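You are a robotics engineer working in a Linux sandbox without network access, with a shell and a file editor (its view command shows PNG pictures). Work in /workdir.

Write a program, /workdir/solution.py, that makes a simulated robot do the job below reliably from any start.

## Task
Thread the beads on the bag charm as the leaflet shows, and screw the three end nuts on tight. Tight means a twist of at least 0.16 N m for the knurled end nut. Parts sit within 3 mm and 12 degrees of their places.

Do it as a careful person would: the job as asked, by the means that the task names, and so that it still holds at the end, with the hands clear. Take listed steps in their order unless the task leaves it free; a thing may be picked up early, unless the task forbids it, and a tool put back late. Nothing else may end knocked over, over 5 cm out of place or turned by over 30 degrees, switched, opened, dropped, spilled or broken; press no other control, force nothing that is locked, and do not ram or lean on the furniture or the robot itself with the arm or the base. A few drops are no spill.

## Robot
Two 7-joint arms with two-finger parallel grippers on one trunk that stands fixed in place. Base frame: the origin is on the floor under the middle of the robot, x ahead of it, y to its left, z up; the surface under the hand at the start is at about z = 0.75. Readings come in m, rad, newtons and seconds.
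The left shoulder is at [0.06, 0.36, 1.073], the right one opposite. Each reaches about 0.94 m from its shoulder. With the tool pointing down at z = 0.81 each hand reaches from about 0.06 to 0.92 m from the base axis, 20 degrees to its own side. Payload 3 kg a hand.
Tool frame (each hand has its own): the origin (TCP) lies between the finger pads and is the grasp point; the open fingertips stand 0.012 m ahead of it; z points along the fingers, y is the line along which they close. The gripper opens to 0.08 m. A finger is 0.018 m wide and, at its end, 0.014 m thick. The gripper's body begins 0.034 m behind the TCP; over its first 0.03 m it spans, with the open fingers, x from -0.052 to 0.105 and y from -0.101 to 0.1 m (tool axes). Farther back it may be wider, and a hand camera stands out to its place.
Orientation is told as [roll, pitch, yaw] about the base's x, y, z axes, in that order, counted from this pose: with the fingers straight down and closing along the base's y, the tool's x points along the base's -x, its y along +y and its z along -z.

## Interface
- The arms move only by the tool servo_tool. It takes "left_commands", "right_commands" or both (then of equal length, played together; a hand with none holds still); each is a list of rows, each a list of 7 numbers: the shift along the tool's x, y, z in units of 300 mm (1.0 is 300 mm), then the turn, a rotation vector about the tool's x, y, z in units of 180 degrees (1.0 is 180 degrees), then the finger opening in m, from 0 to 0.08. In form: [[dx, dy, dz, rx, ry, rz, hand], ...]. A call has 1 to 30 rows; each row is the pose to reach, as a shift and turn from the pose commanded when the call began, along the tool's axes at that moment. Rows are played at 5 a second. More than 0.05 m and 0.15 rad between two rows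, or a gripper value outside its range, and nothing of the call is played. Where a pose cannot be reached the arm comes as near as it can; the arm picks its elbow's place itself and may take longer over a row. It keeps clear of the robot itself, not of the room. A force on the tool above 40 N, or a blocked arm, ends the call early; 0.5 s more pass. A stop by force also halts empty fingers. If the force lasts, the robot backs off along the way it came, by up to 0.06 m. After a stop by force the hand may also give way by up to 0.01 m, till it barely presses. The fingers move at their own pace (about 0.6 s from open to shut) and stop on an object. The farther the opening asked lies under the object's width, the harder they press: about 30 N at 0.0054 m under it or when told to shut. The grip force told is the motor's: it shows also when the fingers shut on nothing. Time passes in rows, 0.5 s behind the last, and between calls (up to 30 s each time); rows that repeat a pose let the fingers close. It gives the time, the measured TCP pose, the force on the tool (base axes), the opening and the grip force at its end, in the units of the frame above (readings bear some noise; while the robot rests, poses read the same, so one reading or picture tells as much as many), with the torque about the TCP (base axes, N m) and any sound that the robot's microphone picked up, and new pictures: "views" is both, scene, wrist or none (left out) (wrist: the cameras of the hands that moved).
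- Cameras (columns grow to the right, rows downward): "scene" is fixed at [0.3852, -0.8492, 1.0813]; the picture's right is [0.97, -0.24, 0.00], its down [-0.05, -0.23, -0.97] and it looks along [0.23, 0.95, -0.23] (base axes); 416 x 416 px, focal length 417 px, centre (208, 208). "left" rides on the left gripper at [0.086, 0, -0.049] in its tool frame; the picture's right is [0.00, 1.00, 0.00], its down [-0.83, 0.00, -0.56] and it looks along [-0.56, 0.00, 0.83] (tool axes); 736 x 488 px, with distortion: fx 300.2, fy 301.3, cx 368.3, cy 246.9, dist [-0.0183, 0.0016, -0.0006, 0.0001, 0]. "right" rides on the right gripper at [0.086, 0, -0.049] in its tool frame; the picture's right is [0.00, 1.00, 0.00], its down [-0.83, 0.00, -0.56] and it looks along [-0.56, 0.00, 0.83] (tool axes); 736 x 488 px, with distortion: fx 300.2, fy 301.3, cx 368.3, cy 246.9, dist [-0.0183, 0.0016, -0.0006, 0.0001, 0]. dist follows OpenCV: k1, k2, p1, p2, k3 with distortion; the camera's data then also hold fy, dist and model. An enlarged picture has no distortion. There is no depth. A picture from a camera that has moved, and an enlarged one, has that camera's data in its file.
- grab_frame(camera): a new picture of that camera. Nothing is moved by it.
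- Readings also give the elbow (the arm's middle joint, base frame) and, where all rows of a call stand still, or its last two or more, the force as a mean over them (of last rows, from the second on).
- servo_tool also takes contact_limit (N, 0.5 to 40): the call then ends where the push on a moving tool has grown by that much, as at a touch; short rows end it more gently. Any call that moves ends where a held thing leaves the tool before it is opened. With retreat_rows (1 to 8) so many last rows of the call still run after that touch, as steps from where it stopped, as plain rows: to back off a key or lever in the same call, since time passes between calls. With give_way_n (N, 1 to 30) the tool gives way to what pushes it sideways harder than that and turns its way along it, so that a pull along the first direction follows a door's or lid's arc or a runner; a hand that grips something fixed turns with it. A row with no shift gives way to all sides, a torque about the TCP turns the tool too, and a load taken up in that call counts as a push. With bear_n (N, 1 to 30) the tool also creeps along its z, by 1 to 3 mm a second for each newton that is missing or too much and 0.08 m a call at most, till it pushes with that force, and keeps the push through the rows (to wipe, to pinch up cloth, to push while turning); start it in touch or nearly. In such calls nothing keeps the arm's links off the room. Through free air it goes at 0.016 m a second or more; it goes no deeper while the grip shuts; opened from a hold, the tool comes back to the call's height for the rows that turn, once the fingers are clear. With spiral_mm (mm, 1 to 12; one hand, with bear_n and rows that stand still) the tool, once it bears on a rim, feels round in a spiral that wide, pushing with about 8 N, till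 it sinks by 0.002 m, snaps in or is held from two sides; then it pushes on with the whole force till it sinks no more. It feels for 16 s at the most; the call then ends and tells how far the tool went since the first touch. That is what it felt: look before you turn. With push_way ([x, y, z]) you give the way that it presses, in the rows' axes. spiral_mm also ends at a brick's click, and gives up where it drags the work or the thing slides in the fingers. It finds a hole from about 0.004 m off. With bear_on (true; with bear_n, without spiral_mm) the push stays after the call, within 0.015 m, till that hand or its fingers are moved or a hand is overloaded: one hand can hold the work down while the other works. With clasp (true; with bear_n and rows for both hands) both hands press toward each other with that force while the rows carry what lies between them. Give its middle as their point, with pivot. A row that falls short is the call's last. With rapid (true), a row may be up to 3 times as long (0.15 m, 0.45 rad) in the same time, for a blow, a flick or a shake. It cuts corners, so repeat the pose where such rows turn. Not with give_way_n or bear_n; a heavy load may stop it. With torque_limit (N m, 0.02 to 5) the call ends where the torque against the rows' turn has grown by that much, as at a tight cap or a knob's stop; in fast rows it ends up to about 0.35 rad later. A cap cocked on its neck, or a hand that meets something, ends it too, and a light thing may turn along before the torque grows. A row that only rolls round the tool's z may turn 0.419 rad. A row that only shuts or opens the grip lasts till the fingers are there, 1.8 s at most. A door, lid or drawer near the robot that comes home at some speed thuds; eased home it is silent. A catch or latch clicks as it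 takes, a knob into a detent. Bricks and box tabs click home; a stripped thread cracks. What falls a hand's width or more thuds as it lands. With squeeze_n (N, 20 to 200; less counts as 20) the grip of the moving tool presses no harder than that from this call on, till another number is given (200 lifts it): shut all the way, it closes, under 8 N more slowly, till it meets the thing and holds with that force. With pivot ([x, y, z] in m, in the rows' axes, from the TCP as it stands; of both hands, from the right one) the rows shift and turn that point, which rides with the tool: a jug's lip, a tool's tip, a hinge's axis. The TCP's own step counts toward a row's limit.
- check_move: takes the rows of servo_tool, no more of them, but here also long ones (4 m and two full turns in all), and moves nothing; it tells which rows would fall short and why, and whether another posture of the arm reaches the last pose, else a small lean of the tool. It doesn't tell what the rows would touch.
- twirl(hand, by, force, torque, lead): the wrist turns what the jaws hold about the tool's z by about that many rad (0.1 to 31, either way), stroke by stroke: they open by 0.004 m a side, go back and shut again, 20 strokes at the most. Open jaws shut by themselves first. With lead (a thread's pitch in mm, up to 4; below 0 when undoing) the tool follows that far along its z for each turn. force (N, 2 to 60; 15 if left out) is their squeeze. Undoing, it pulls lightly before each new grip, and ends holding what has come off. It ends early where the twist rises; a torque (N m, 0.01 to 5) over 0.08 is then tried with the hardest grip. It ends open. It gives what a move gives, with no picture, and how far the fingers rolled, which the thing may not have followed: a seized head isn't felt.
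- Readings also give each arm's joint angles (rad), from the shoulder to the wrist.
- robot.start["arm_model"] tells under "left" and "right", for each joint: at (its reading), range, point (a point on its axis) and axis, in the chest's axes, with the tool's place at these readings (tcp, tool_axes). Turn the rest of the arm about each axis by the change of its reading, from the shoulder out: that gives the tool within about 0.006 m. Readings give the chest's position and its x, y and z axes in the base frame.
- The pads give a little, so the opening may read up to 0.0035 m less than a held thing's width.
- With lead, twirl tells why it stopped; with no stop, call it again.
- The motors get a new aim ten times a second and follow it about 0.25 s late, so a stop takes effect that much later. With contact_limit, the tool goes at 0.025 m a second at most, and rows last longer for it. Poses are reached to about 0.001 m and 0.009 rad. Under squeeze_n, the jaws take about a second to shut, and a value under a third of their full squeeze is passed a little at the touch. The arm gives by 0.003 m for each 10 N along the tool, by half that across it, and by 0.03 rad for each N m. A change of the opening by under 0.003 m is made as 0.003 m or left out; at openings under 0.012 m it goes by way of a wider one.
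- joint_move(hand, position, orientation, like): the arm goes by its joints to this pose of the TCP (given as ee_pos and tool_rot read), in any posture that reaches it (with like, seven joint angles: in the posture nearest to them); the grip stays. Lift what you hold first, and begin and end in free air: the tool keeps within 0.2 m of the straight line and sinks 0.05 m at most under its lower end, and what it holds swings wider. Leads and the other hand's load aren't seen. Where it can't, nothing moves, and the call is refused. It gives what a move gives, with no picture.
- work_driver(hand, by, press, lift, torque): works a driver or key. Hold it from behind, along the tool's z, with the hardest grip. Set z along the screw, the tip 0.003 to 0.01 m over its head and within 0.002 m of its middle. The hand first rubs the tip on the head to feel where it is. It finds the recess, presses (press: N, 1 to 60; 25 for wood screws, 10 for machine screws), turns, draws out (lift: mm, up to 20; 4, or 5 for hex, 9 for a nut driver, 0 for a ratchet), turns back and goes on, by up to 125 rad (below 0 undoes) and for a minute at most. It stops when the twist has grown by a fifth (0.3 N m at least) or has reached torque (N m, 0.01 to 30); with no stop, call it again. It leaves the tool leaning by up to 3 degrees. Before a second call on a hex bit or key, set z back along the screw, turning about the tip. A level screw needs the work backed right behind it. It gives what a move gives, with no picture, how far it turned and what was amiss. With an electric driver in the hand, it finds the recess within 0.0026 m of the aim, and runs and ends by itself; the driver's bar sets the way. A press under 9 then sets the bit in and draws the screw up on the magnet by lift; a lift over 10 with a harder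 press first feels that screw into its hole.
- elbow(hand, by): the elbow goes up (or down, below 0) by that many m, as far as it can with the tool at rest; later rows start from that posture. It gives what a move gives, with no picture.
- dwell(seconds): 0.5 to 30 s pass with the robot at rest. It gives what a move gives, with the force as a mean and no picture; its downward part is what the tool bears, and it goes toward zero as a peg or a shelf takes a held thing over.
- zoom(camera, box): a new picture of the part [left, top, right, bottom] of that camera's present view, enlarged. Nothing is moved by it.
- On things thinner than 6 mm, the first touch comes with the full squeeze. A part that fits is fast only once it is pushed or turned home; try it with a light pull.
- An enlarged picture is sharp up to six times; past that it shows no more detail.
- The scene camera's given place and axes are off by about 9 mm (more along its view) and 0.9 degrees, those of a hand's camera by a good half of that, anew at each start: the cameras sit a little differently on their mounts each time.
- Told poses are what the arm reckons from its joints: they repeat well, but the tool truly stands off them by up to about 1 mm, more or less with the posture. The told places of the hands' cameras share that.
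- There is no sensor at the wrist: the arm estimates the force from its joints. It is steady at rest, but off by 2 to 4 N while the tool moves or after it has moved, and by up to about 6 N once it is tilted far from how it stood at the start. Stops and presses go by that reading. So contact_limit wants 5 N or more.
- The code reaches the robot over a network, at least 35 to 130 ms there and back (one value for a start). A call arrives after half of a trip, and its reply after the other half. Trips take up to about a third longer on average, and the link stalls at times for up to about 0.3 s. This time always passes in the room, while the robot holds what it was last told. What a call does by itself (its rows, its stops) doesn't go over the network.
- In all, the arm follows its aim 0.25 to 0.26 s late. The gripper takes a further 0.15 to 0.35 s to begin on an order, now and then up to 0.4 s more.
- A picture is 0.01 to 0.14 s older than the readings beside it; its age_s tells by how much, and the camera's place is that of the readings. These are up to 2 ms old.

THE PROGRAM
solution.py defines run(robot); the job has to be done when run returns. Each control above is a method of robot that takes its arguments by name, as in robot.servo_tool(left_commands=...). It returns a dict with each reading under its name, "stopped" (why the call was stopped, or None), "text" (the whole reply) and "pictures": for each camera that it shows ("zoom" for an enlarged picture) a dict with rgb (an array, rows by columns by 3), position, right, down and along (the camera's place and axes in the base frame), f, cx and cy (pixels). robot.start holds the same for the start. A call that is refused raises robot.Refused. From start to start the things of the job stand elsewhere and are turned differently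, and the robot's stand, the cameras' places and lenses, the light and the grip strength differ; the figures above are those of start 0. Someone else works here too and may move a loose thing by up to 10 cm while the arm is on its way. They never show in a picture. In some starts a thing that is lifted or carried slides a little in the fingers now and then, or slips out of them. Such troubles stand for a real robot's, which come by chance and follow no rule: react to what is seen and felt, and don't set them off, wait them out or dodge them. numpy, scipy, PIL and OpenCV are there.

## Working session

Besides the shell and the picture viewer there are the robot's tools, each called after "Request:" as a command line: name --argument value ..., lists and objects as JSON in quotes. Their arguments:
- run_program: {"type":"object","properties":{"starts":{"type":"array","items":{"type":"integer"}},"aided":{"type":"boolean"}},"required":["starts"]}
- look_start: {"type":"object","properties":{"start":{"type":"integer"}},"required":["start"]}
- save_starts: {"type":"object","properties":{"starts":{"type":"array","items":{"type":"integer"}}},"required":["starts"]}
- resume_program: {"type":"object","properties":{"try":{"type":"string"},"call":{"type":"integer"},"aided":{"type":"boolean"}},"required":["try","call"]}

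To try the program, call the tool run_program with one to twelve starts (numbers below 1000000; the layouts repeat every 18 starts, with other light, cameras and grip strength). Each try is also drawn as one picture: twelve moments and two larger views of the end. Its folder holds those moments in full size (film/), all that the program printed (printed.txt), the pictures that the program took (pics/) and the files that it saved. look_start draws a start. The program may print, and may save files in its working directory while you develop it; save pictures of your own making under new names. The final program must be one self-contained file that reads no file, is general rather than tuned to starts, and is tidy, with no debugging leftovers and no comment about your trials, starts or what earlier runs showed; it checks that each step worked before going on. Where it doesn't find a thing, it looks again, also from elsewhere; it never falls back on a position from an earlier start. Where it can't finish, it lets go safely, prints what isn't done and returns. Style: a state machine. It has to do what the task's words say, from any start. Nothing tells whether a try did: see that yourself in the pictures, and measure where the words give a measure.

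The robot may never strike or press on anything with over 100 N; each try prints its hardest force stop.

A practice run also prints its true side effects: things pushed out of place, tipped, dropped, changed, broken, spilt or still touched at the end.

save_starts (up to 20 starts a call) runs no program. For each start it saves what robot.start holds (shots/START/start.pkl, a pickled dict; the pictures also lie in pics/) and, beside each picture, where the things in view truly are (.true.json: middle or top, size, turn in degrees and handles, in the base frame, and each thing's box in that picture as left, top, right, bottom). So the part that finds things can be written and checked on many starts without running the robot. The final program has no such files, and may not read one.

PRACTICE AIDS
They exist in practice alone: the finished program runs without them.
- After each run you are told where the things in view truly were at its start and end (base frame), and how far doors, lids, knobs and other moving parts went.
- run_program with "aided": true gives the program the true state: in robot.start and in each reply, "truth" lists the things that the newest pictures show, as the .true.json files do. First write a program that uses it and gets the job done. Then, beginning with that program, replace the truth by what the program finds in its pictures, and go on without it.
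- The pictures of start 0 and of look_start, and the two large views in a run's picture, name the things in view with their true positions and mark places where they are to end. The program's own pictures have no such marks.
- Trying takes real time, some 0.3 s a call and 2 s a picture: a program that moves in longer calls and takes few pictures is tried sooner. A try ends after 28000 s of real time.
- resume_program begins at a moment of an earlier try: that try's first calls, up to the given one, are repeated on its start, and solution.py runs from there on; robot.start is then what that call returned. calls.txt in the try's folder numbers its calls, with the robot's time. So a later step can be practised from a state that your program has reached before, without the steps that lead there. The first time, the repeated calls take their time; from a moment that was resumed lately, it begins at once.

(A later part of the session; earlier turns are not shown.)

```bash
cd /workdir; sed -n 1,480p dev/sol.py
```

```text
"""Thread the beads on the bag charm as its leaflet shows and screw the three end nuts on tight.

Job is the state machine. Board, leaflet, parts and pin tips are found with the hand cameras, by
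fitting their known outlines to the edges in enlarged pictures. Lengths are in metres and angles in
radians unless a unit is named.
"""
import itertools
from collections import namedtuple

import cv2
import numpy as np
from scipy.optimize import minimize
from scipy.spatial.transform import Rotation

MM, DEG = 1e-3, np.pi / 180
UP = np.array([0.0, 0.0, 1.0])
LEVEL = np.array([1.0, 1.0, 0.0])

# The leaflet's steps in their order. The pins are -1 (right), 0 (middle) and 1 (left).
Step = namedtuple('Step', 'pin kind')
STEPS = [Step(-1, 'gold'), Step(1, 'gold'), Step(0, 'teal'),
         Step(-1, 'teal'), Step(1, 'teal'), Step(0, 'gold'),
         Step(-1, 'white'), Step(1, 'white'), Step(0, 'red'),
         Step(0, 'white'),
         Step(-1, 'nut'), Step(1, 'nut'), Step(0, 'nut')]
PIN_NAMES = {-1: 'right', 0: 'middle', 1: 'left'}

# The work place.
TABLE_TOP, BOARD_TOP, PLATE_TOP, BAR_TOP = 0.750, 0.762, 0.766, 0.810
BOARD_HALF, PLATE_HALF = np.array([0.13, 0.28]), np.array([0.03, 0.075])
LEAFLET_HALF_WIDTH, LEAFLET_HEIGHT = 0.209, 0.29
PIN_SET_BACK, PIN_SPACING = 10 * MM, 35 * MM
PIN_TOPS = {-1: 0.854, 0: 0.869, 1: 0.854}

# The nuts.
THREAD_LENGTH, THREAD_PITCH = 3.8 * MM, 0.6 * MM
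# Torques (N m) to tighten with, one after the other: weak fingers slip before the first ones are reached.
TORQUES = (0.2, 0.185, 0.17, 0.17, 0.165, 0.165, 0.16, 0.16, 0.16, 0.16, 0.16, 0.16)

# The hands.
PAD_HALF, FINGERTIP = 8.7 * MM, 12 * MM
FINGER_PLAY = 7 * MM
SQUEEZE, FULL_SQUEEZE = 25, 200
MOST_REACH = 0.718
LOW_LEANS = (-45 * DEG, 30 * DEG)
STROKE, NUT_GAP = 1.66, 19 * MM
FEELING_SHIFTS = np.array([0, 1.5, -1.5, 3, -3]) * MM


class Setback(Exception):
    """A step did not work out."""


# ---------------------------------------------------------------- geometry

def unit(vectors):
    return vectors / (np.linalg.norm(vectors, axis=-1, keepdims=True) + 1e-12)


def turn(rotation_vector):
    return Rotation.from_rotvec(rotation_vector).as_matrix()


def rotation_vector(matrix):
    return Rotation.from_matrix(matrix).as_rotvec()


def heading(angle):
    return np.array([np.cos(angle), np.sin(angle), 0.0])


def wrapped(angle):
    return (angle + np.pi) % (2 * np.pi) - np.pi


def grid(*ranges):
    return np.stack(np.meshgrid(*ranges, indexing='ij'), axis=-1).reshape(-1, len(ranges)).astype(float)


def span(reach, step):
    count = int(round(reach / step))
    return step * np.arange(-count, count + 1)


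def across(axis):
    """Two directions at right angles to the axis and to each other."""
    first = unit(np.cross(axis, [1.0, 0, 0] if abs(axis[0]) < 0.8 else [0, 1.0, 0]))
    return first, np.cross(axis, first)


def circle(axis, count):
    angle = 2 * np.pi * np.arange(count)[:, None] / count
    first, second = across(axis)
    return np.cos(angle) * first + np.sin(angle) * second


def segments(ends, count):
    """Evenly spread points on straight lines, with the lines' directions."""
    ends = np.asarray(ends, float)
    way = ends[:, None, 1] - ends[:, None, 0]
    points = ends[:, None, 0] + ((np.arange(count) + 0.5) / count)[:, None] * way
    return points.reshape(-1, 3), np.broadcast_to(unit(way), points.shape).reshape(-1, 3)


def climb(score, start, steps, rounds=200):
    """The nearby peak of a score, and its height."""
    start, steps = np.asarray(start, float), np.asarray(steps, float)
    simplex = np.vstack([np.zeros(len(start)), np.eye(len(start))])
    best = minimize(lambda x: -score(start + x * steps), simplex[0], method='Nelder-Mead',
                    options=dict(initial_simplex=simplex, maxfev=rounds, xatol=0.02, fatol=1e-4))
    return start + best.x * steps, -best.fun


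class Pose(namedtuple('Pose', 'at yaw lean')):
    """A tool pose. At a positive lean the fingers point forward, away from the hand's camera."""

    @property
    def axes(self):
        forward, cos, sin = heading(self.yaw), np.cos(self.lean), np.sin(self.lean)
        sideways = np.array([-forward[1], forward[0], 0.0])
        return np.array([-cos * forward - sin * UP, sideways, sin * forward - cos * UP]).T

    def shifted(self, by):
        return self._replace(at=self.at + by)

    def at_height(self, height):
        return self._replace(at=self.at * LEVEL + height * UP)

    def near(self, other):
        return np.linalg.norm(self.at - other.at) < 5 * MM and abs(self.yaw - other.yaw) < 0.1

    def toward(self, goal, step=45 * MM):
        """Poses along the straight way to the goal, with a soft start and end."""
        length = np.linalg.norm(goal.at - self.at) / step
        angle = np.hypot(goal.yaw - self.yaw, goal.lean - self.lean) / 0.14
        count = int(np.ceil(max(length, angle))) + 2
        pace = np.minimum(3, np.minimum(np.arange(1, count + 1), np.arange(count, 0, -1)))
        return [Pose(*(a + share * (b - a) for a, b in zip(self, goal)))
                for share in np.cumsum(pace) / pace.sum()]


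class Box(namedtuple('Box', 'centre half axes rounding')):
    """An obstacle with rounded edges."""

    @property
    def top(self):
        return self.centre[2] + np.abs(self.axes[2]) @ self.half + self.rounding

    def distance(self, points):
        out = np.abs((points - self.centre) @ self.axes) - self.half
        return np.linalg.norm(np.maximum(out, 0), axis=-1) + np.minimum(out.max(axis=-1), 0) - self.rounding


# ---------------------------------------------------------------- the parts

class Shape:
    """A turned part, in mm: the rings (radius, height) of its outline, and circles on its ends
    (radius, height, how squarely the end must face a camera to show them)."""

    def __init__(self, rings, marks=()):
        self.rings = np.array(rings) * MM
        self.marks = [(radius * MM, height * MM, facing) for radius, height, facing in marks]
        self.radius, self.half = self.rings.max(axis=0)

    def extent(self, axis, direction):
        """How far the part stands out from its centre in a direction."""
        along = axis @ direction
        return np.max(self.rings @ [np.sqrt(max(0.0, 1 - along ** 2)), along])

    def edges(self, axis, sight):
        """Points, directions and weights of the edges that show along a line of sight."""
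        normals = circle(sight, 72)
        along = normals @ axis
        outward = normals - np.outer(along, axis)
        reach = np.stack([np.linalg.norm(outward, axis=1), along], axis=1) @ self.rings.T
        ring = self.rings[reach.argmax(axis=1)]
        rim = ring[:, :1] * unit(outward) + ring[:, 1:] * axis
        rim = np.vstack([rim, rim[0]])
        steps = np.diff(rim, axis=0)
        length = np.r_[0, np.cumsum(np.linalg.norm(steps - np.outer(steps @ sight, sight), axis=1))]
        stations = np.linspace(0, length[-1], 48, endpoint=False)
        points = np.stack([np.interp(stations, length, column) for column in rim.T], axis=1)
        found = [(points, unit(np.roll(points, -1, 0) - np.roll(points, 1, 0)), np.ones(48))]
        spokes = circle(axis, 16)
        for radius, height, facing in self.marks:
            weight = np.clip((-np.sign(height) * (sight @ axis) - facing) / 0.25, 0, 1)
            if weight > 0:
                found.append((radius * spokes + height * axis, np.cross(axis, spokes), np.full(16, weight)))
        return [np.concatenate(column) for column in zip(*found)]


def bead_shape(radius, height):
    side = [(radius, 0.2 * height), (0.87 * radius, 0.4 * height), (0.62 * radius, 0.5 * height)]
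    hole = [(3.3, 0.5 * height, 0.15), (2.2, 0.5 * height - 1.1, 0.6)]
    return Shape(side + [(r, -h) for r, h in side], hole + [(r, -h, facing) for r, h, facing in hole])


SHAPES = {'gold': bead_shape(7.4, 11), 'teal': bead_shape(8.85, 12),
          'white': bead_shape(8.45, 14), 'red': bead_shape(9.45, 15),
          'nut': Shape([(6.7, -7), (7.4, -4), (7.4, 1), (6.8, 4.3), (3.8, 6.4), (0.5, 7)],
                       [(6.6, 4.3, 0.3), (3.8, 6.4, 0.5), (2.6, -7, 0.15)])}
PIN_TIP = Shape([(0.55, 0), (1.71, -1.55), (1.71, -12)])


class Part(namedtuple('Part', 'kinds centre axis score')):
    """A bead or nut; kinds holds what it may be, the likeliest first. A nut's axis points to its dome."""

    @property
    def kind(self):
        return self.kinds[0]

    @property
    def shape(self):
        return SHAPES[self.kind]

    @property
    def bottom(self):
        return self.centre[2] - self.shape.extent(self.axis, -UP)

    @property
    def lying(self):
        return abs(self.axis[2]) < 0.7

    def into(self, at, axes):
        """The part in a tool's frame."""
        return self._replace(centre=(self.centre - at) @ axes, axis=self.axis @ axes)

    def out_of(self, at, axes):
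        """The part that a tool holds, in the base frame."""
        return self._replace(centre=at + axes @ self.centre, axis=axes @ self.axis)


# ---------------------------------------------------------------- pictures

# How edges are read: colour weights (None for any contrast of either sign), smoothing, noise floor.
Cue = namedtuple('Cue', 'weights smoothing floor')
SHARP = Cue(None, 1.3, 0.002)
STRONG = Cue(None, 1.3, 0.008)
OUTLINE = Cue(None, 3.5, 0.0015)
DARK = Cue((-1 / 3, -1 / 3, -1 / 3), 1.0, 0.02)
YELLOW = Cue((0.6, 0.4, -1.0), 1.2, 0.02)


class View:
    """An undistorted picture with the place and axes of its camera."""

    def __init__(self, picture, eye, axes):
        self.rgb = np.sqrt(picture['rgb'].astype(np.float32) / 255)
        self.focal = picture['f']
        self.middle = np.array([picture['cx'], picture['cy']]) - 0.5
        self.eye, self.axes = eye, axes
        self.fields = {}

    def project(self, points):
        local = (points - self.eye) @ self.axes
        return self.middle + self.focal * local[..., :2] / np.maximum(local[..., 2:], MM)

    def sees(self, points, margin):
        at = self.project(points)
        return np.all((at >= margin) & (at < np.array(self.rgb.shape[1::-1]) - margin), axis=-1)

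    def sight(self, point):
        return unit(point - self.eye)

    def pixels(self, length, point):
        """How large a length looks at that point."""
        return length * self.focal / max((point - self.eye) @ self.axes[:, 2], MM)

    @staticmethod
    def sample(image, at):
        flat = at.reshape(-1, 2).astype(np.float32)
        rows = np.pad(flat, ((0, -len(flat) % 1024), (0, 0))).reshape(-1, 1024, 2)
        values = cv2.remap(image, rows, None, cv2.INTER_LINEAR).reshape(len(rows) * 1024, -1)
        return values[:len(flat)].reshape(at.shape[:-1] + (-1,))

    def field(self, cue, blur):
        """The direction of the edge at each pixel, as a vector that is near zero where there is none."""
        if (cue, 0) not in self.fields:
            image = self.rgb if cue.weights is None else self.rgb @ np.float32(cue.weights)
            image = cv2.GaussianBlur(image, (0, 0), cue.smoothing)
            gx, gy = (cv2.Sobel(image, -1, *order, scale=1 / 8) for order in ((1, 0), (0, 1)))
            if cue.weights is None:
                xx, yy, xy = ((a * b).mean(axis=2) for a, b in ((gx, gx), (gy, gy), (gx, gy)))
                made = np.dstack([xx - yy, 2 * xy]) / (xx + yy + cue.floor ** 2)[..., None]
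            else:
                made = np.dstack([gx, gy]) / np.sqrt(gx ** 2 + gy ** 2 + cue.floor ** 2)[..., None]
            self.fields[cue, 0] = made
        if (cue, blur) not in self.fields:
            self.fields[cue, blur] = cv2.GaussianBlur(self.fields[cue, 0], (0, 0), blur)
        return self.fields[cue, blur]

    def support(self, cue, blur, points, tangents):
        """From -1 to 1: how well the picture shows an edge through each point along its tangent."""
        at = self.project(points)
        way = unit(self.project(points + 1e-4 * tangents) - at)
        nx, ny = -way[..., 1], way[..., 0]
        found = self.sample(self.field(cue, blur), at)
        if cue.weights is None:
            nx, ny = nx * nx - ny * ny, 2 * nx * ny
        return found[..., 0] * nx + found[..., 1] * ny


def fit_pads(views, gaps):
    """Shift and turn at which the black finger pads appear in views that are given in the tool's frame."""
    pad = MM * np.array([[(8.55, 1, 9.8), (8.55, 8, 9.8)], [(8.55, 9.45, 9), (8.55, 9.45, -4.5)],
                         [(6, 8.2, -5.3), (-8, 8.2, -5.3)], [(-8.55, 7, -5.3), (-8.55, 1, -5.3)]])
    pads = [pad + [0, gap / 2, 0] for gap in gaps]
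    edges = [segments(np.concatenate([one, one[:, ::-1] * [1, -1, 1]]), 10) for one in pads]
    shifts = grid(*[span(16 * MM, 1.6 * MM)] * 3)
    coarse = sum(view.support(DARK, 5, points + shifts[:, None], tangents).mean(axis=1)
                 for view, (points, tangents) in zip(views, edges))

    def score(x, blur):
        spin = turn(x[3:]).T
        fit = np.mean([view.support(DARK, blur, points @ spin + x[:3], tangents @ spin)
                       for view, (points, tangents) in zip(views, edges)])
        return fit - 0.001 * np.sum((x[3:] / 0.006) ** 2)

    best = np.r_[shifts[coarse.argmax()], 0, 0, 0]
    for blur, step in ((3, 1), (1.2, 0.3), (1.2, 0.1)):
        best, fit = climb(lambda x: score(x, blur), best, step * np.repeat([MM, 0.01], 3), 400)
    return best[:3], turn(best[3:]), fit


def standing_support(views, cue, blur, corners, count, places):
    """How well the pictures show a chain of straight edges that stands at each place (x, y, yaw)."""
    points, tangents = segments(list(zip(corners, corners[1:])), count)
    scores = []
    for some in np.array_split(places, len(places) // 4000 + 1):
        spins = turn(np.outer(-some[:, 2], UP))
        placed = points @ spins + (some * LEVEL)[:, None]
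        scores.append(np.mean([view.support(cue, blur, placed, tangents @ spins) for view in views], axis=(0, 2)))
    return np.concatenate(scores)


def find_board(views):
    """The place (x, y, yaw) of the dark work board with the fixture's bright plate on it, and the score."""
    signs = np.array([(-1, -1), (-1, 1), (1, 1), (1, -1), (-1, -1)])
    board = [(*corner, BOARD_TOP) for corner in signs * (BOARD_HALF - 3 * MM)]
    plate = [(x + PIN_SET_BACK, y, PLATE_TOP - MM) for x, y in signs[::-1] * PLATE_HALF]

    def support(some, blur):
        return np.mean([standing_support(views, DARK, blur, corners, 10, some) for corners in (board, plate)], axis=0)

    places = grid(0.7 + span(0.2, 0.01), span(0.3, 0.01), span(0.5, 0.05))
    best = places[support(places, 5).argmax()]
    for blur in (5, 2.5, 1):
        best, score = climb(lambda place: support(place[None], blur)[0], best, blur * np.array([MM, MM, 0.005]))
    return best, score


def find_leaflet(views, board):
    """Place (x, y, yaw) and backward lean of the leaflet that stands behind the board, and the score."""
    def support(places, lean, blur):
        foot = np.array([0, LEAFLET_HALF_WIDTH, TABLE_TOP + 3 * MM])
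        top = foot + LEAFLET_HEIGHT * np.array([np.sin(lean), 0, np.cos(lean)])
        return standing_support(views, SHARP, blur, [top, foot, foot * [1, -1, 1], top * [1, -1, 1]], 24, places)

    behind = board + 0.19 * heading(board[2])
    places = behind + grid(span(0.06, 0.006), span(0.09, 0.006), span(0.15, 0.03))
    leans = (0.42, 0.5, 0.58)
    scores = np.array([support(places, lean, 3) for lean in leans])
    which, where = np.unravel_index(scores.argmax(), scores.shape)
    best = np.r_[places[where], leans[which]]
    for blur in (3, 1.5, 0.7):
        best, score = climb(lambda x: support(x[None, :3], x[3], blur)[0], best,
                            blur * np.array([MM, MM, 0.005, 0.01]), 300)
    return best, score


def part_support(views, cue, blur, shape, centres, axis):
    """How well the pictures show a part at each of the centres; the blur is a length."""
    middle = centres.mean(axis=0)
    scores = []
    for view in views:
        points, tangents, weights = shape.edges(axis, view.sight(middle))
        found = view.support(cue, round(view.pixels(blur, middle)), centres[:, None] + points, tangents)
        scores.append(0.3 + (found - 0.3) @ weights / 48)
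    return np.mean(scores, axis=0)


def kinds_by_colour(view, centre):
    ring = circle(view.sight(centre), 16)
    spots = centre + np.concatenate([ring * radius * MM for radius in (3, 4.4, 5.8)])
    colours = view.sample(view.rgb, view.project(spots))
    vivid = colours[np.argsort(np.ptp(colours, axis=1))[len(colours) // 3:]] ** 2
    red, green, blue = np.median(vivid / (vivid.sum(axis=1, keepdims=True) + 1e-6), axis=0)
    if red > 0.5 and green < 0.27:
        return ('red',)
    if red < 0.24:
        return ('teal',)
    return ('gold',) if blue < 0.24 else ('white', 'nut')


def spot_parts(view, scene):
    """The round things of a part's size that a picture from afar shows on the board or the table."""
    cells = scene.ground(2 * MM) + 7 * MM * UP
    cells = cells[view.sees(cells, 14)]
    if not len(cells):
        return
    sight = view.sight(cells)[:, None]
    spokes = unit(np.cross(sight, circle(view.axes[:, 2], 20)))
    blur = round(view.pixels(0.7 * MM, cells.mean(axis=0)), 1)
    scores = np.max([view.support(STRONG, blur, cells[:, None] + radius * spokes, np.cross(sight, spokes)).mean(axis=1)
                     for radius in (7.2 * MM, 8.6 * MM)], axis=0)
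    at = view.project(cells)
    while scores.max() > 0.4:
        best = scores.argmax()
        centre = cells[best]
        if not scene.hides(centre, view.eye, 5 * MM):
            near = centre + grid(span(3 * MM, MM / 2), span(3 * MM, MM / 2), [0])
            kinds = sorted(kinds_by_colour(view, centre),
                           key=lambda kind: -part_support([view], SHARP, 0, SHAPES[kind], near, UP).max())
            yield Part(tuple(kinds), centre, UP, scores[best])
        scores[np.linalg.norm(at - at[best], axis=1) < view.pixels(14 * MM, centre)] = 0


def fit_part(views, kind, near):
    """The best pose for a part of this kind near a point, be it upright, lying or upside down."""
    shape = SHAPES[kind]
    standing = [UP, -UP] if kind == 'nut' else [UP]
    lying = [heading(15 * DEG * k) for k in range(12 * len(standing))]
    fits = []
    for axes in [[axis] for axis in standing] + [lying]:
        heights = np.array([TABLE_TOP, BOARD_TOP, PLATE_TOP]) + shape.extent(axes[0], -UP)
        centres = near * LEVEL + grid(span(15 * MM, 1.25 * MM), span(15 * MM, 1.25 * MM), heights)
        scores = np.array([part_support(views, OUTLINE, 0.5 * MM, shape, centres, axis) for axis in axes])
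        which, where = np.unravel_index(scores.argmax(), scores.shape)

        def axis_of(x):
            return turn(x[3] * UP) @ axes[which]

        best = np.r_[centres[where], 0]
        for blur in (0.3 * MM, 0.15 * MM):
            best, score = climb(lambda x: part_support(views, OUTLINE, blur, shape, x[None, :3], axis_of(x))[0],
                                best, blur * np.array([1.5, 1.5, 1.5, 250]), 150)
        fits.append(Part((kind,), best[:3], axis_of(best), score))
    return max(fits, key=lambda part: part.score)


def measure_part(views, guess):
    """The part that close views show near a guess."""
    def best_of(kinds):
        return max((fit_part(views, kind, guess.centre) for kind in kinds), key=lambda part: part.score)

    part = best_of(guess.kinds)
    kinds = kinds_by_colour(views[0], part.centre)
    return part if set(kinds) <= set(guess.kinds) and part.kind in kinds else best_of(kinds)


def find_tip(views, guess, reach):
    """The tip of a brass pin within reach of a guess whose height is about right, and the fit's score."""
    def support(tips, blur):
        scores = []
        for view in views:
            points, tangents, _ = PIN_TIP.edges(UP, view.sight(guess))
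            bare = points[:, 2] > -5.5 * MM
            pixels = round(view.pixels(blur, guess))
            scores.append(view.support(YELLOW, pixels, tips[:, None] + points[bare], tangents[bare]).mean(axis=1))
        return np.mean(scores, axis=0) - 0.01 * ((tips[:, 2] - guess[2]) / MM) ** 2

    tips = guess + grid(span(reach, MM / 2), span(reach, MM / 2), span(MM * (len(views) - 1), MM / 2))
    best = tips[support(tips, 0.3 * MM).argmax()]
    return climb(lambda tip: support(tip[None], 0.1 * MM)[0], best, [0.2 * MM] * 3)


def find_on_pin(view, kind, tip, heights):
    """The part of this kind that a picture shows on a pin, with its centre at one of the heights."""
    sideways = unit(np.cross(view.sight(tip), UP))
    centres = tip * LEVEL + grid(span(3 * MM, MM / 2), heights) @ np.array([sideways, UP])
    scores = part_support([view], OUTLINE, 0.2 * MM, SHAPES[kind], centres, UP)
    return Part((kind,), centres[scores.argmax()], UP, scores.max())


def find_in_hand(view, arm):
    """The held part as a picture shows it, in the tool's frame. Its distance from the camera is not seen."""
    at, axes = arm.measured()
    part = arm.held.out_of(at, axes)
    slide = np.cross(view.sight(part.centre), axes[:, 1])
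    centres = part.centre + grid(span(7 * MM, MM / 4), span(MM, MM / 2)) @ np.array([slide, axes[:, 1]])
```

```bash
cd /workdir; sed -n 480,900p dev/sol.py
```

```text
    centres = part.centre + grid(span(7 * MM, MM / 4), span(MM, MM / 2)) @ np.array([slide, axes[:, 1]])
    fits = []
    for tilt in span(30 * DEG, 5 * DEG):
        axis = turn(tilt * axes[:, 1]) @ part.axis
        scores = part_support([view], OUTLINE, 0.2 * MM, part.shape, centres, axis) - 0.2 * abs(tilt)
        fits.append(part._replace(centre=centres[scores.argmax()], axis=axis, score=scores.max()))
    return max(fits, key=lambda fit: fit.score).into(at, axes)


# ---------------------------------------------------------------- the arms

def finger_points(gap):
    """Points on the two fingers, in the tool's frame."""
    x, y, z, side = grid((-1, 0, 1), (0, 0.5, 1), (12, 9, 6, 3, 0, -5, -11, -18, -26), (-1, 1)).T
    wide, thick = np.interp(z, (-26, 0), (10.5, 8.7)), np.interp(z, (-26, -5), (25.5, 14.3))
    return MM * np.stack([x * wide, side * (gap / 2 / MM + y * thick), z], axis=1)


# Spheres (x, y, z, radius) that cover the gripper's body, its camera and the wrist, in the tool's frame.
HAND_SPHERES = MM * np.vstack([
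    grid((-21, 0, 21), span(102, 12.75), [-34], [3]), grid((-32, 32), span(102, 12.75), (-55, -95), [3]),
    grid((-52, -40), (-16, 0, 16), (-45, -82), [3]),
    *[grid([x], (-13, 0, 13), [z], [3]) for x, z in ((93, -48), (110, -69), (91, -82), (75, -62))],
    [(45, 0, -87, 10), (57, 0, -82, 10), (68, 0, -76, 10), (0, 0, -135, 52), (0, 0, -205, 60)]])


class Arm:
    """One arm with its gripper and camera."""

    def __init__(self, robot, name, side):
        self.robot, self.name, self.side = robot, name, side
        self.reading = robot.start
        chest_axes = np.array(robot.start['chest axes'])
        self.shoulder = np.array(robot.start['chest position']) + np.array([0.06, 0.36 * side, 0]) @ chest_axes
        self.home = Pose(np.array([0.40, 0.36 * side, 1.04]), 0.0, 0.0)
        self.pose, self.aim = self.home, None
        self.gap = min(self.opening, 0.08)
        self.held = None
        self.start_afresh()
        picture = robot.start['pictures'][name]
        self.size = np.array(picture['rgb'].shape[1::-1])
        self.correction = np.zeros(3), np.eye(3)
        self.mount = self.in_tool(self.view_of(picture))

    # -- readings

    @property
    def opening(self):
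        return self.reading[self.name + '_finger_gap']

    def measured(self):
        spin = Rotation.from_euler('xyz', self.reading[self.name + '_tool_rot']).as_matrix()
        return np.array(self.reading[self.name + '_ee_pos']), spin * [-1, 1, -1]

    def start_afresh(self):
        """Take the measured pose for the one that the arm has been told."""
        at, axes = self.aim = self.measured()
        yaw = self.pose.yaw + wrapped(np.arctan2(-axes[0, 1], axes[1, 1]) - self.pose.yaw)
        self.pose = Pose(at, yaw, np.arctan2(axes[:, 2] @ heading(yaw), -axes[2, 2]))

    def holds(self, kind):
        return abs(self.opening - (2 * SHAPES[kind].radius - 1.3 * MM)) < 2 * MM

    # -- reach

    def azimuth(self, point):
        return np.arctan2(point[1] - self.shoulder[1], point[0] - self.shoulder[0])

    def twist(self, pose):
        """The wrist's roll; it is positive where the camera swings out to the arm's own side."""
        return -self.side * (pose.yaw - self.azimuth(pose.at))

    def wrist(self, pose):
        axis = pose.axes[:, 2]
        flange = pose.at - 0.207 * axis
        out = flange - self.shoulder
        return flange - 0.088 * unit(out - (out @ axis) * axis)

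    def stretch(self, pose):
        return np.linalg.norm(self.wrist(pose) - self.shoulder)

    def strain(self, pose):
        """A cost for taking this pose; it is infinite where the arm cannot."""
        stretch, twist = self.stretch(pose), self.twist(pose)
        if stretch > MOST_REACH or not -1.65 < twist < 3.3:
            return np.inf
        return 250 * max(0.0, stretch - 0.703) + 0.2 * abs(twist - 0.5)

    # -- motion

    def play(self, rows, goal, **limits):
        """Play rows (shift, turn, opening) that end at the goal pose. Tells whether they were cut short."""
        rows = [[float(value) for value in (*shift / 0.3, *spin / np.pi, gap)] for shift, spin, gap in rows]
        self.reading = self.robot.servo_tool(**{self.name + '_commands': rows}, **limits)
        self.pose, self.gap = goal, rows[-1][-1]
        if self.reading['stopped']:
            self.start_afresh()
            return True
        # The joints stick a little, so only a share of a small miss is put down to the aim.
        at, axes = self.measured()
        miss, tilt = at - goal.at, rotation_vector(axes @ goal.axes.T)
        self.aim = (at - 0.75 * np.clip(miss, -0.6 * MM, 0.6 * MM),
                    turn(-0.75 * np.clip(tilt, -0.007, 0.007)) @ axes)
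        return False

    def follow(self, poses, **limits):
        """Go through the poses, one a row. Tells whether the arm was stopped."""
        for first in range(0, len(poses), 18):
            some = poses[first:first + 18]
            at, axes = self.aim
            rows = [((pose.at - at) @ axes, rotation_vector(axes.T @ pose.axes), self.gap) for pose in some]
            shift, spin, gap = rows[0]
            count = int(max(np.linalg.norm(shift) / 0.048, np.linalg.norm(spin) / 0.145)) + 1
            lead_in = [(shift * k / count, spin * k / count, gap) for k in range(1, count)]
            if self.play(lead_in + rows, some[-1], **limits):
                return True
        return False

    def move(self, *goals, step=45 * MM):
        """Go straight from goal to goal through free air and come to rest at the last."""
        for _ in range(3):
            poses = [pose for a, b in zip((self.pose, *goals), goals) for pose in a.toward(b, step)]
            if self.follow(poses + poses[-1:]):
                raise Setback(f"the {self.name} arm was stopped: {self.reading['stopped']}")
            at, axes = self.measured()
            goals = goals[-1:]
            if (np.linalg.norm(at - self.pose.at) < 1.8 * MM
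                    and np.linalg.norm(rotation_vector(axes.T @ self.pose.axes)) < 0.025):
                return
        raise Setback(f'the {self.name} arm falls short of its aim')

    def lower(self, height, step=1.5 * MM):
        """Go straight down to a height or till something is touched. Tells how much of the way is left."""
        goal = self.pose.at_height(height)
        stopped = self.follow(self.pose.toward(goal, step), contact_limit=7)
        reached = goal.at_height(self.measured()[0][2])
        if stopped or reached.at[2] > height + MM:
            # A touch too light for a stop shows as a miss, and the arm is then still told the goal.
            self.pose, self.aim = reached, ((reached if stopped else goal).at, goal.axes)
        return reached.at[2] - height

    def rise(self, by):
        self.move(self.pose.shifted(by * UP), step=20 * MM)

    def raise_elbow(self):
        """Bring the elbow back up if it has swung aside, where it could meet a wall or the table."""
        way = unit(self.wrist(self.pose) - self.shoulder)
        out = np.array(self.reading[self.name + '_elbow']) - self.shoulder
        if abs(unit(out - (out @ way) * way) @ unit(np.cross(way, UP))) > np.sin(12 * DEG):
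            self.reading = self.robot.elbow(hand=self.name, by=0.3)
            self.start_afresh()

    def set_fingers(self, gap, squeeze=SQUEEZE):
        aim, still = self.aim, np.zeros(3)
        self.play([(still, still, gap)], self.pose, squeeze_n=squeeze)
        self.aim = aim

    def stroke(self, goal, gap):
        """Open, swing back by a stroke, grip again and roll clockwise by a stroke, to end at the goal."""
        at, axes = self.aim
        still, shift = np.zeros(3), (goal.at - at) @ axes
        back = goal.yaw + STROKE - self.pose.yaw
        count = int(np.ceil(abs(back) / 0.418))
        rows = [(still, still, gap)] + [(still, -back * UP * (k + 1) / count, gap) for k in range(count)]
        rows += [(shift, -back * UP, gap)] + [(shift, (STROKE * k / 4 - back) * UP, 0.0) for k in range(5)]
        if self.play(rows, goal, squeeze_n=SQUEEZE):
            raise Setback(f"the {self.name} arm was stopped: {self.reading['stopped']}")

    def tighten(self, torque):
        """Turn what is between the fingers a little. Tells whether it resisted with that torque."""
        self.reading = self.robot.twirl(hand=self.name, by=1.2, force=60, torque=torque)
        self.gap = self.opening
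        self.start_afresh()
        return 'torque asked for' in (self.reading['stopped'] or '')

    # -- camera

    def view_of(self, picture):
        told = Rotation.from_matrix(np.array([picture[way] for way in ('right', 'down', 'along')]).T).as_matrix()
        shift, spin = self.correction
        return View(picture, np.array(picture['position']) + told @ shift, told @ spin)

    def in_tool(self, view):
        at, axes = self.measured()
        view.eye, view.axes = (view.eye - at) @ axes, axes.T @ view.axes
        return view

    def zoom(self, middle, width):
        half = self.size * width / self.size[0] / 2
        middle = np.clip(middle, half, self.size - half)
        box = [int(value) for value in (*(middle - half), *(middle + half))]
        return self.view_of(self.robot.zoom(camera=self.name, box=box)['pictures']['zoom'])

    def look_at(self, point, enlargement):
        at, axes = self.measured()
        return self.zoom(self.mount.project((point - at) @ axes), self.size[0] / enlargement)

    def eye(self, pose):
        return pose.at + pose.axes @ self.mount.eye

    def calibrate(self):
        """Find how the camera really sits, from where it sees the finger pads. Tells whether that worked."""
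        self.correction = np.zeros(3), np.eye(3)
        views, gaps = [], []
        for gap in (60 * MM, 25 * MM):
            self.set_fingers(gap)
            views.append(self.in_tool(self.zoom(self.size * [0.5, 1], 400)))
            gaps.append(self.opening)
        shift, spin, score = fit_pads(views, gaps)
        told = views[0]
        self.mount.eye, self.mount.axes = (told.eye - shift) @ spin, spin.T @ told.axes
        self.correction = (self.mount.eye - told.eye) @ told.axes, told.axes.T @ self.mount.axes
        return score > 0.6


# ---------------------------------------------------------------- what stands where

class Scene:
    """The board with the charm in its fixture, the leaflet behind it and the loose parts."""

    def __init__(self, board, leaflet):
        self.board, self.leaflet = board, leaflet
        self.parts = []

    @property
    def yaw(self):
        return self.board[2]

    @property
    def axes(self):
        return turn(self.yaw * UP)

    def shift(self, by):
        """Correct the places that were found from afar by what a close look has shown."""
        self.board, self.leaflet = self.board + by, self.leaflet + np.r_[by, 0]

    def to_base(self, points):
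        return self.board * LEVEL + np.asarray(points) @ self.axes.T

    def to_board(self, points):
        return (points - self.board * LEVEL) @ self.axes

    def tip(self, pin):
        return self.to_base([PIN_SET_BACK, PIN_SPACING * pin, PIN_TOPS[pin]])

    def ground(self, step):
        """Points on the board and on the table round it."""
        points = grid(span(0.27, step), span(0.42, step), [TABLE_TOP])
        points[np.all(np.abs(points[:, :2]) < BOARD_HALF, axis=1), 2] = BOARD_TOP
        return self.to_base(points)

    def block(self, middle, half, top, rounding=0.0):
        return Box(self.to_base([*middle, top - 0.5]), np.array([*half, 0.5]), self.axes, rounding)

    def plate(self):
        return self.block((PIN_SET_BACK, 0), PLATE_HALF + MM / 2, PLATE_TOP)

    def surface(self, part):
        """The height of what a part rests on."""
        if self.plate().distance(part.centre * LEVEL + BOARD_TOP * UP) < 0:
            return PLATE_TOP
        return BOARD_TOP if part.bottom > (TABLE_TOP + BOARD_TOP) / 2 else TABLE_TOP

    def uprights(self):
        """The fixture's tower, the pins with all that goes on them, and the leaflet."""
        x, y, yaw, lean = self.leaflet
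        axes = turn(yaw * UP) @ turn([0, lean, 0])
        half = np.array([0.1, LEAFLET_HALF_WIDTH, LEAFLET_HEIGHT / 2])
        return [self.block((PIN_SET_BACK, 0), (0.015, 0.057), BAR_TOP + 2 * MM, 2 * MM),
                *[self.block((PIN_SET_BACK, PIN_SPACING * pin), (0, 0), top - 3 * MM, 11 * MM)
                  for pin, top in PIN_TOPS.items()],
                Box(np.array([x, y, TABLE_TOP]) + axes @ (half * [1, 0, 1]), half, axes, 6 * MM)]

    def hides(self, point, eye, margin):
        ray = point + np.linspace(0, 1, 100)[:, None] * (eye - point)
        return any(box.distance(ray).min() < margin for box in self.uprights())

    def obstacles(self, spared=None):
        """All that a hand may meet, but for the part that it goes for."""
        board = self.block((0, 0), BOARD_HALF, BOARD_TOP)
        if spared is not None and self.surface(spared) == TABLE_TOP:
            # A part that lies so close to the board shows best where its edge is.
            local = self.to_board(spared.centre)[:2]
            beyond = np.abs(local) - BOARD_HALF
            edge = beyond.argmax()
            outward = np.sign(local[edge]) * self.axes[:, edge]
            space = beyond[edge] - spared.shape.extent(spared.axis, -outward)
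            board = board._replace(centre=board.centre + (space - np.clip(space - 2 * MM, 0, None)) * outward)
        others = [Box(part.centre, np.zeros(3), np.eye(3), 11 * MM) for part in self.parts if part is not spared]
        return [self.block((0, 0), (1, 1), TABLE_TOP), board, self.plate(), *self.uprights(), *others]

    def trespass(self, pose):
        """How far the hand reaches out, low down, over the table to the sides, where other things stand."""
        points = self.to_board(pose.at + HAND_SPHERES[:, :3] @ pose.axes.T)
        return max(0.0, np.minimum(np.abs(points[:, 1]) - 0.38, TABLE_TOP + 0.1 - points[:, 2]).max())


def clearance(obstacles, arm, pose, gap, floor=0.0):
    """The least room round the hand. The surface at height floor does not count against the fingers."""
    fingers = pose.at + finger_points(gap) @ pose.axes.T
    body = np.vstack([pose.at + HAND_SPHERES[:, :3] @ pose.axes.T, arm.wrist(pose)])
    radii = np.r_[HAND_SPHERES[:, 3], 0.065]
    near = [box for box in obstacles if box.distance(pose.at) < 0.33]
    return min([1.0] + [(box.distance(body) - radii).min() for box in near]
               + [box.distance(fingers).min() for box in near if box.top > floor + MM])


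# ---------------------------------------------------------------- planning

Grasp = namedtuple('Grasp', 'arm pose direct')


def cheapest(options, further_cost):
    """The best of the options (cost, plan), where each plan bears a further cost that is slow to reckon."""
    best, lowest = None, np.inf
    for cost, plan in sorted(options, key=lambda option: option[0]):
        if cost >= lowest:
            break
        cost += further_cost(plan)
        if cost < lowest:
            best, lowest = plan, cost
    return best


def crowding(scene, obstacles, arm, pose, gap, floor=0.0):
    """A cost for the want of room round the hand; it is infinite where it would touch."""
    room = clearance(obstacles, arm, pose, gap, floor)
    if room < 0.8 * MM:
        return np.inf
    return 3 * max(0.0, 4 - room / MM) + 300 * scene.trespass(pose)


def yaws_for(arm, point, first, step):
    """The yaws, a step apart, to which the wrist can turn."""
    return [yaw for yaw in first + span(2 * np.pi, step) if -1.65 < arm.twist(Pose(point, yaw, 0.0)) < 3.3]


def open_gap(kind):
    return 2 * SHAPES[kind].radius + FINGER_PLAY


def finger_drop(lean):
    """How far the fingers' lowest corner lies under the TCP."""
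    return FINGERTIP * np.cos(lean) + PAD_HALF * abs(np.sin(lean))


def release_lean(held):
    """The lean at which to set a held part down, and the quarter turns from upright that it then has left."""
    upright_at = np.arctan2(-held.axis[0], -held.axis[2])
    alike = 1 if held.kind == 'nut' else 2
    for quarters in (0, 1, -1, 2):
        wanted = wrapped(alike * (upright_at + quarters * np.pi / 2)) / alike
        lean = np.clip(wanted, *LOW_LEANS)
        if abs(lean - wanted) < 21 * DEG:
            break
    return lean, abs(quarters)


def pin_poses(scene, arm, step):
    """The pose over a pin's tip, with the fingers turned away from the next pin, and two poses beside it."""
    twist = np.pi / 2 + STROKE / 2 if step.kind == 'nut' and arm.side < 0 else 50 * DEG
    over = Pose(scene.tip(step.pin) + 24 * MM * UP, scene.yaw - arm.side * twist, 0.0)
    beside = [over.shifted(over.axes @ (MM * np.array([0, way * 38, -25]))) for way in (1, -1)]
    return over, sorted(beside, key=arm.stretch)


def serves(scene, arm, step):
    over, beside = pin_poses(scene, arm, step)
    return max(arm.stretch(over), arm.stretch(beside[0])) < 0.706


def plan_grasp(scene, arms, part, step, failed):
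    """The best way to take a part. It is direct if the part can go straight to its pin from there."""
    gap, floor = open_gap(part.kind), scene.surface(part)
    height = 3 * MM if part.kind == 'nut' else 1.3 * MM
    first, spacing = (np.arctan2(part.axis[1], part.axis[0]), np.pi) if part.lying else (scene.yaw, 15 * DEG)
    options = []
    for arm in arms:
        at_hand = np.linalg.norm(arm.pose.at - part.centre) < 0.15
        serving = serves(scene, arm, step)
        for yaw, lean in itertools.product(yaws_for(arm, part.centre, first, spacing), np.arange(-45, 41, 5) * DEG):
            centred = Pose(part.centre, yaw, lean).at_height(part.bottom + height + finger_drop(lean))
            quarters = release_lean(part.into(centred.at, centred.axes))[1]
            cost = arm.strain(centred) + 2 * abs(lean) + 10 * quarters
            cost += 0.5 * abs(yaw - arm.pose.yaw) if at_hand else 1
            cost += 6 * sum(old.arm is arm and abs(old.pose.yaw - yaw) + abs(old.pose.lean - lean) < 0.2
                            for old in failed)
            for shift in span(6 * MM, MM) if cost < np.inf else ():
                pose = centred.shifted(shift * heading(yaw))
                x, _, z = (part.centre - pose.at) @ pose.axes
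                depth = min(PAD_HALF - abs(x), FINGERTIP - z)
                direct = serving and part.axis[2] > 0.95 and abs(lean) < DEG and abs(x) < MM / 2
                if depth > 2.2 * MM:
                    shallow = 3 * max(0.0, 4 - depth / MM) + 0.05 * abs(x) / MM
                    options.append((cost + shallow + (0 if direct else 10), Grasp(arm, pose, direct)))
    obstacles = scene.obstacles(part)
    sag = (floor - part.bottom) * UP
    return cheapest(options, lambda plan: crowding(scene, obstacles, plan.arm, plan.pose.shifted(sag), gap, floor))


def plan_views(scene, arms, part, grasp):
    """An arm and two poses from which it sees a part closely, if possible as it would grasp it."""
    options = []
    for arm in arms:
        for yaw, lean in itertools.product(yaws_for(arm, part.centre, scene.yaw, 15 * DEG),
                                           np.array([0, -15, 15, -30]) * DEG):
            aimed = Pose(part.centre, yaw, lean)
            poses = [aimed.shifted(-aimed.axes @ (MM * np.array([28, way * 20, 68]))) for way in (1, -1)]
            cost = max(arm.strain(pose) for pose in poses) + 4 * abs(lean + 0.05)
            if grasp:
                cost += abs(yaw - grasp.pose.yaw) if arm is grasp.arm else 5
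            options.append((cost, (arm, poses)))
    obstacles = scene.obstacles()

    def further_cost(plan):
        arm, poses = plan
        if any(scene.hides(part.centre, arm.eye(pose), 7 * MM) or clearance(obstacles, arm, pose, 30 * MM) < 5 * MM
               for pose in poses):
            return np.inf
        return 300 * max(scene.trespass(pose) for pose in poses)
```

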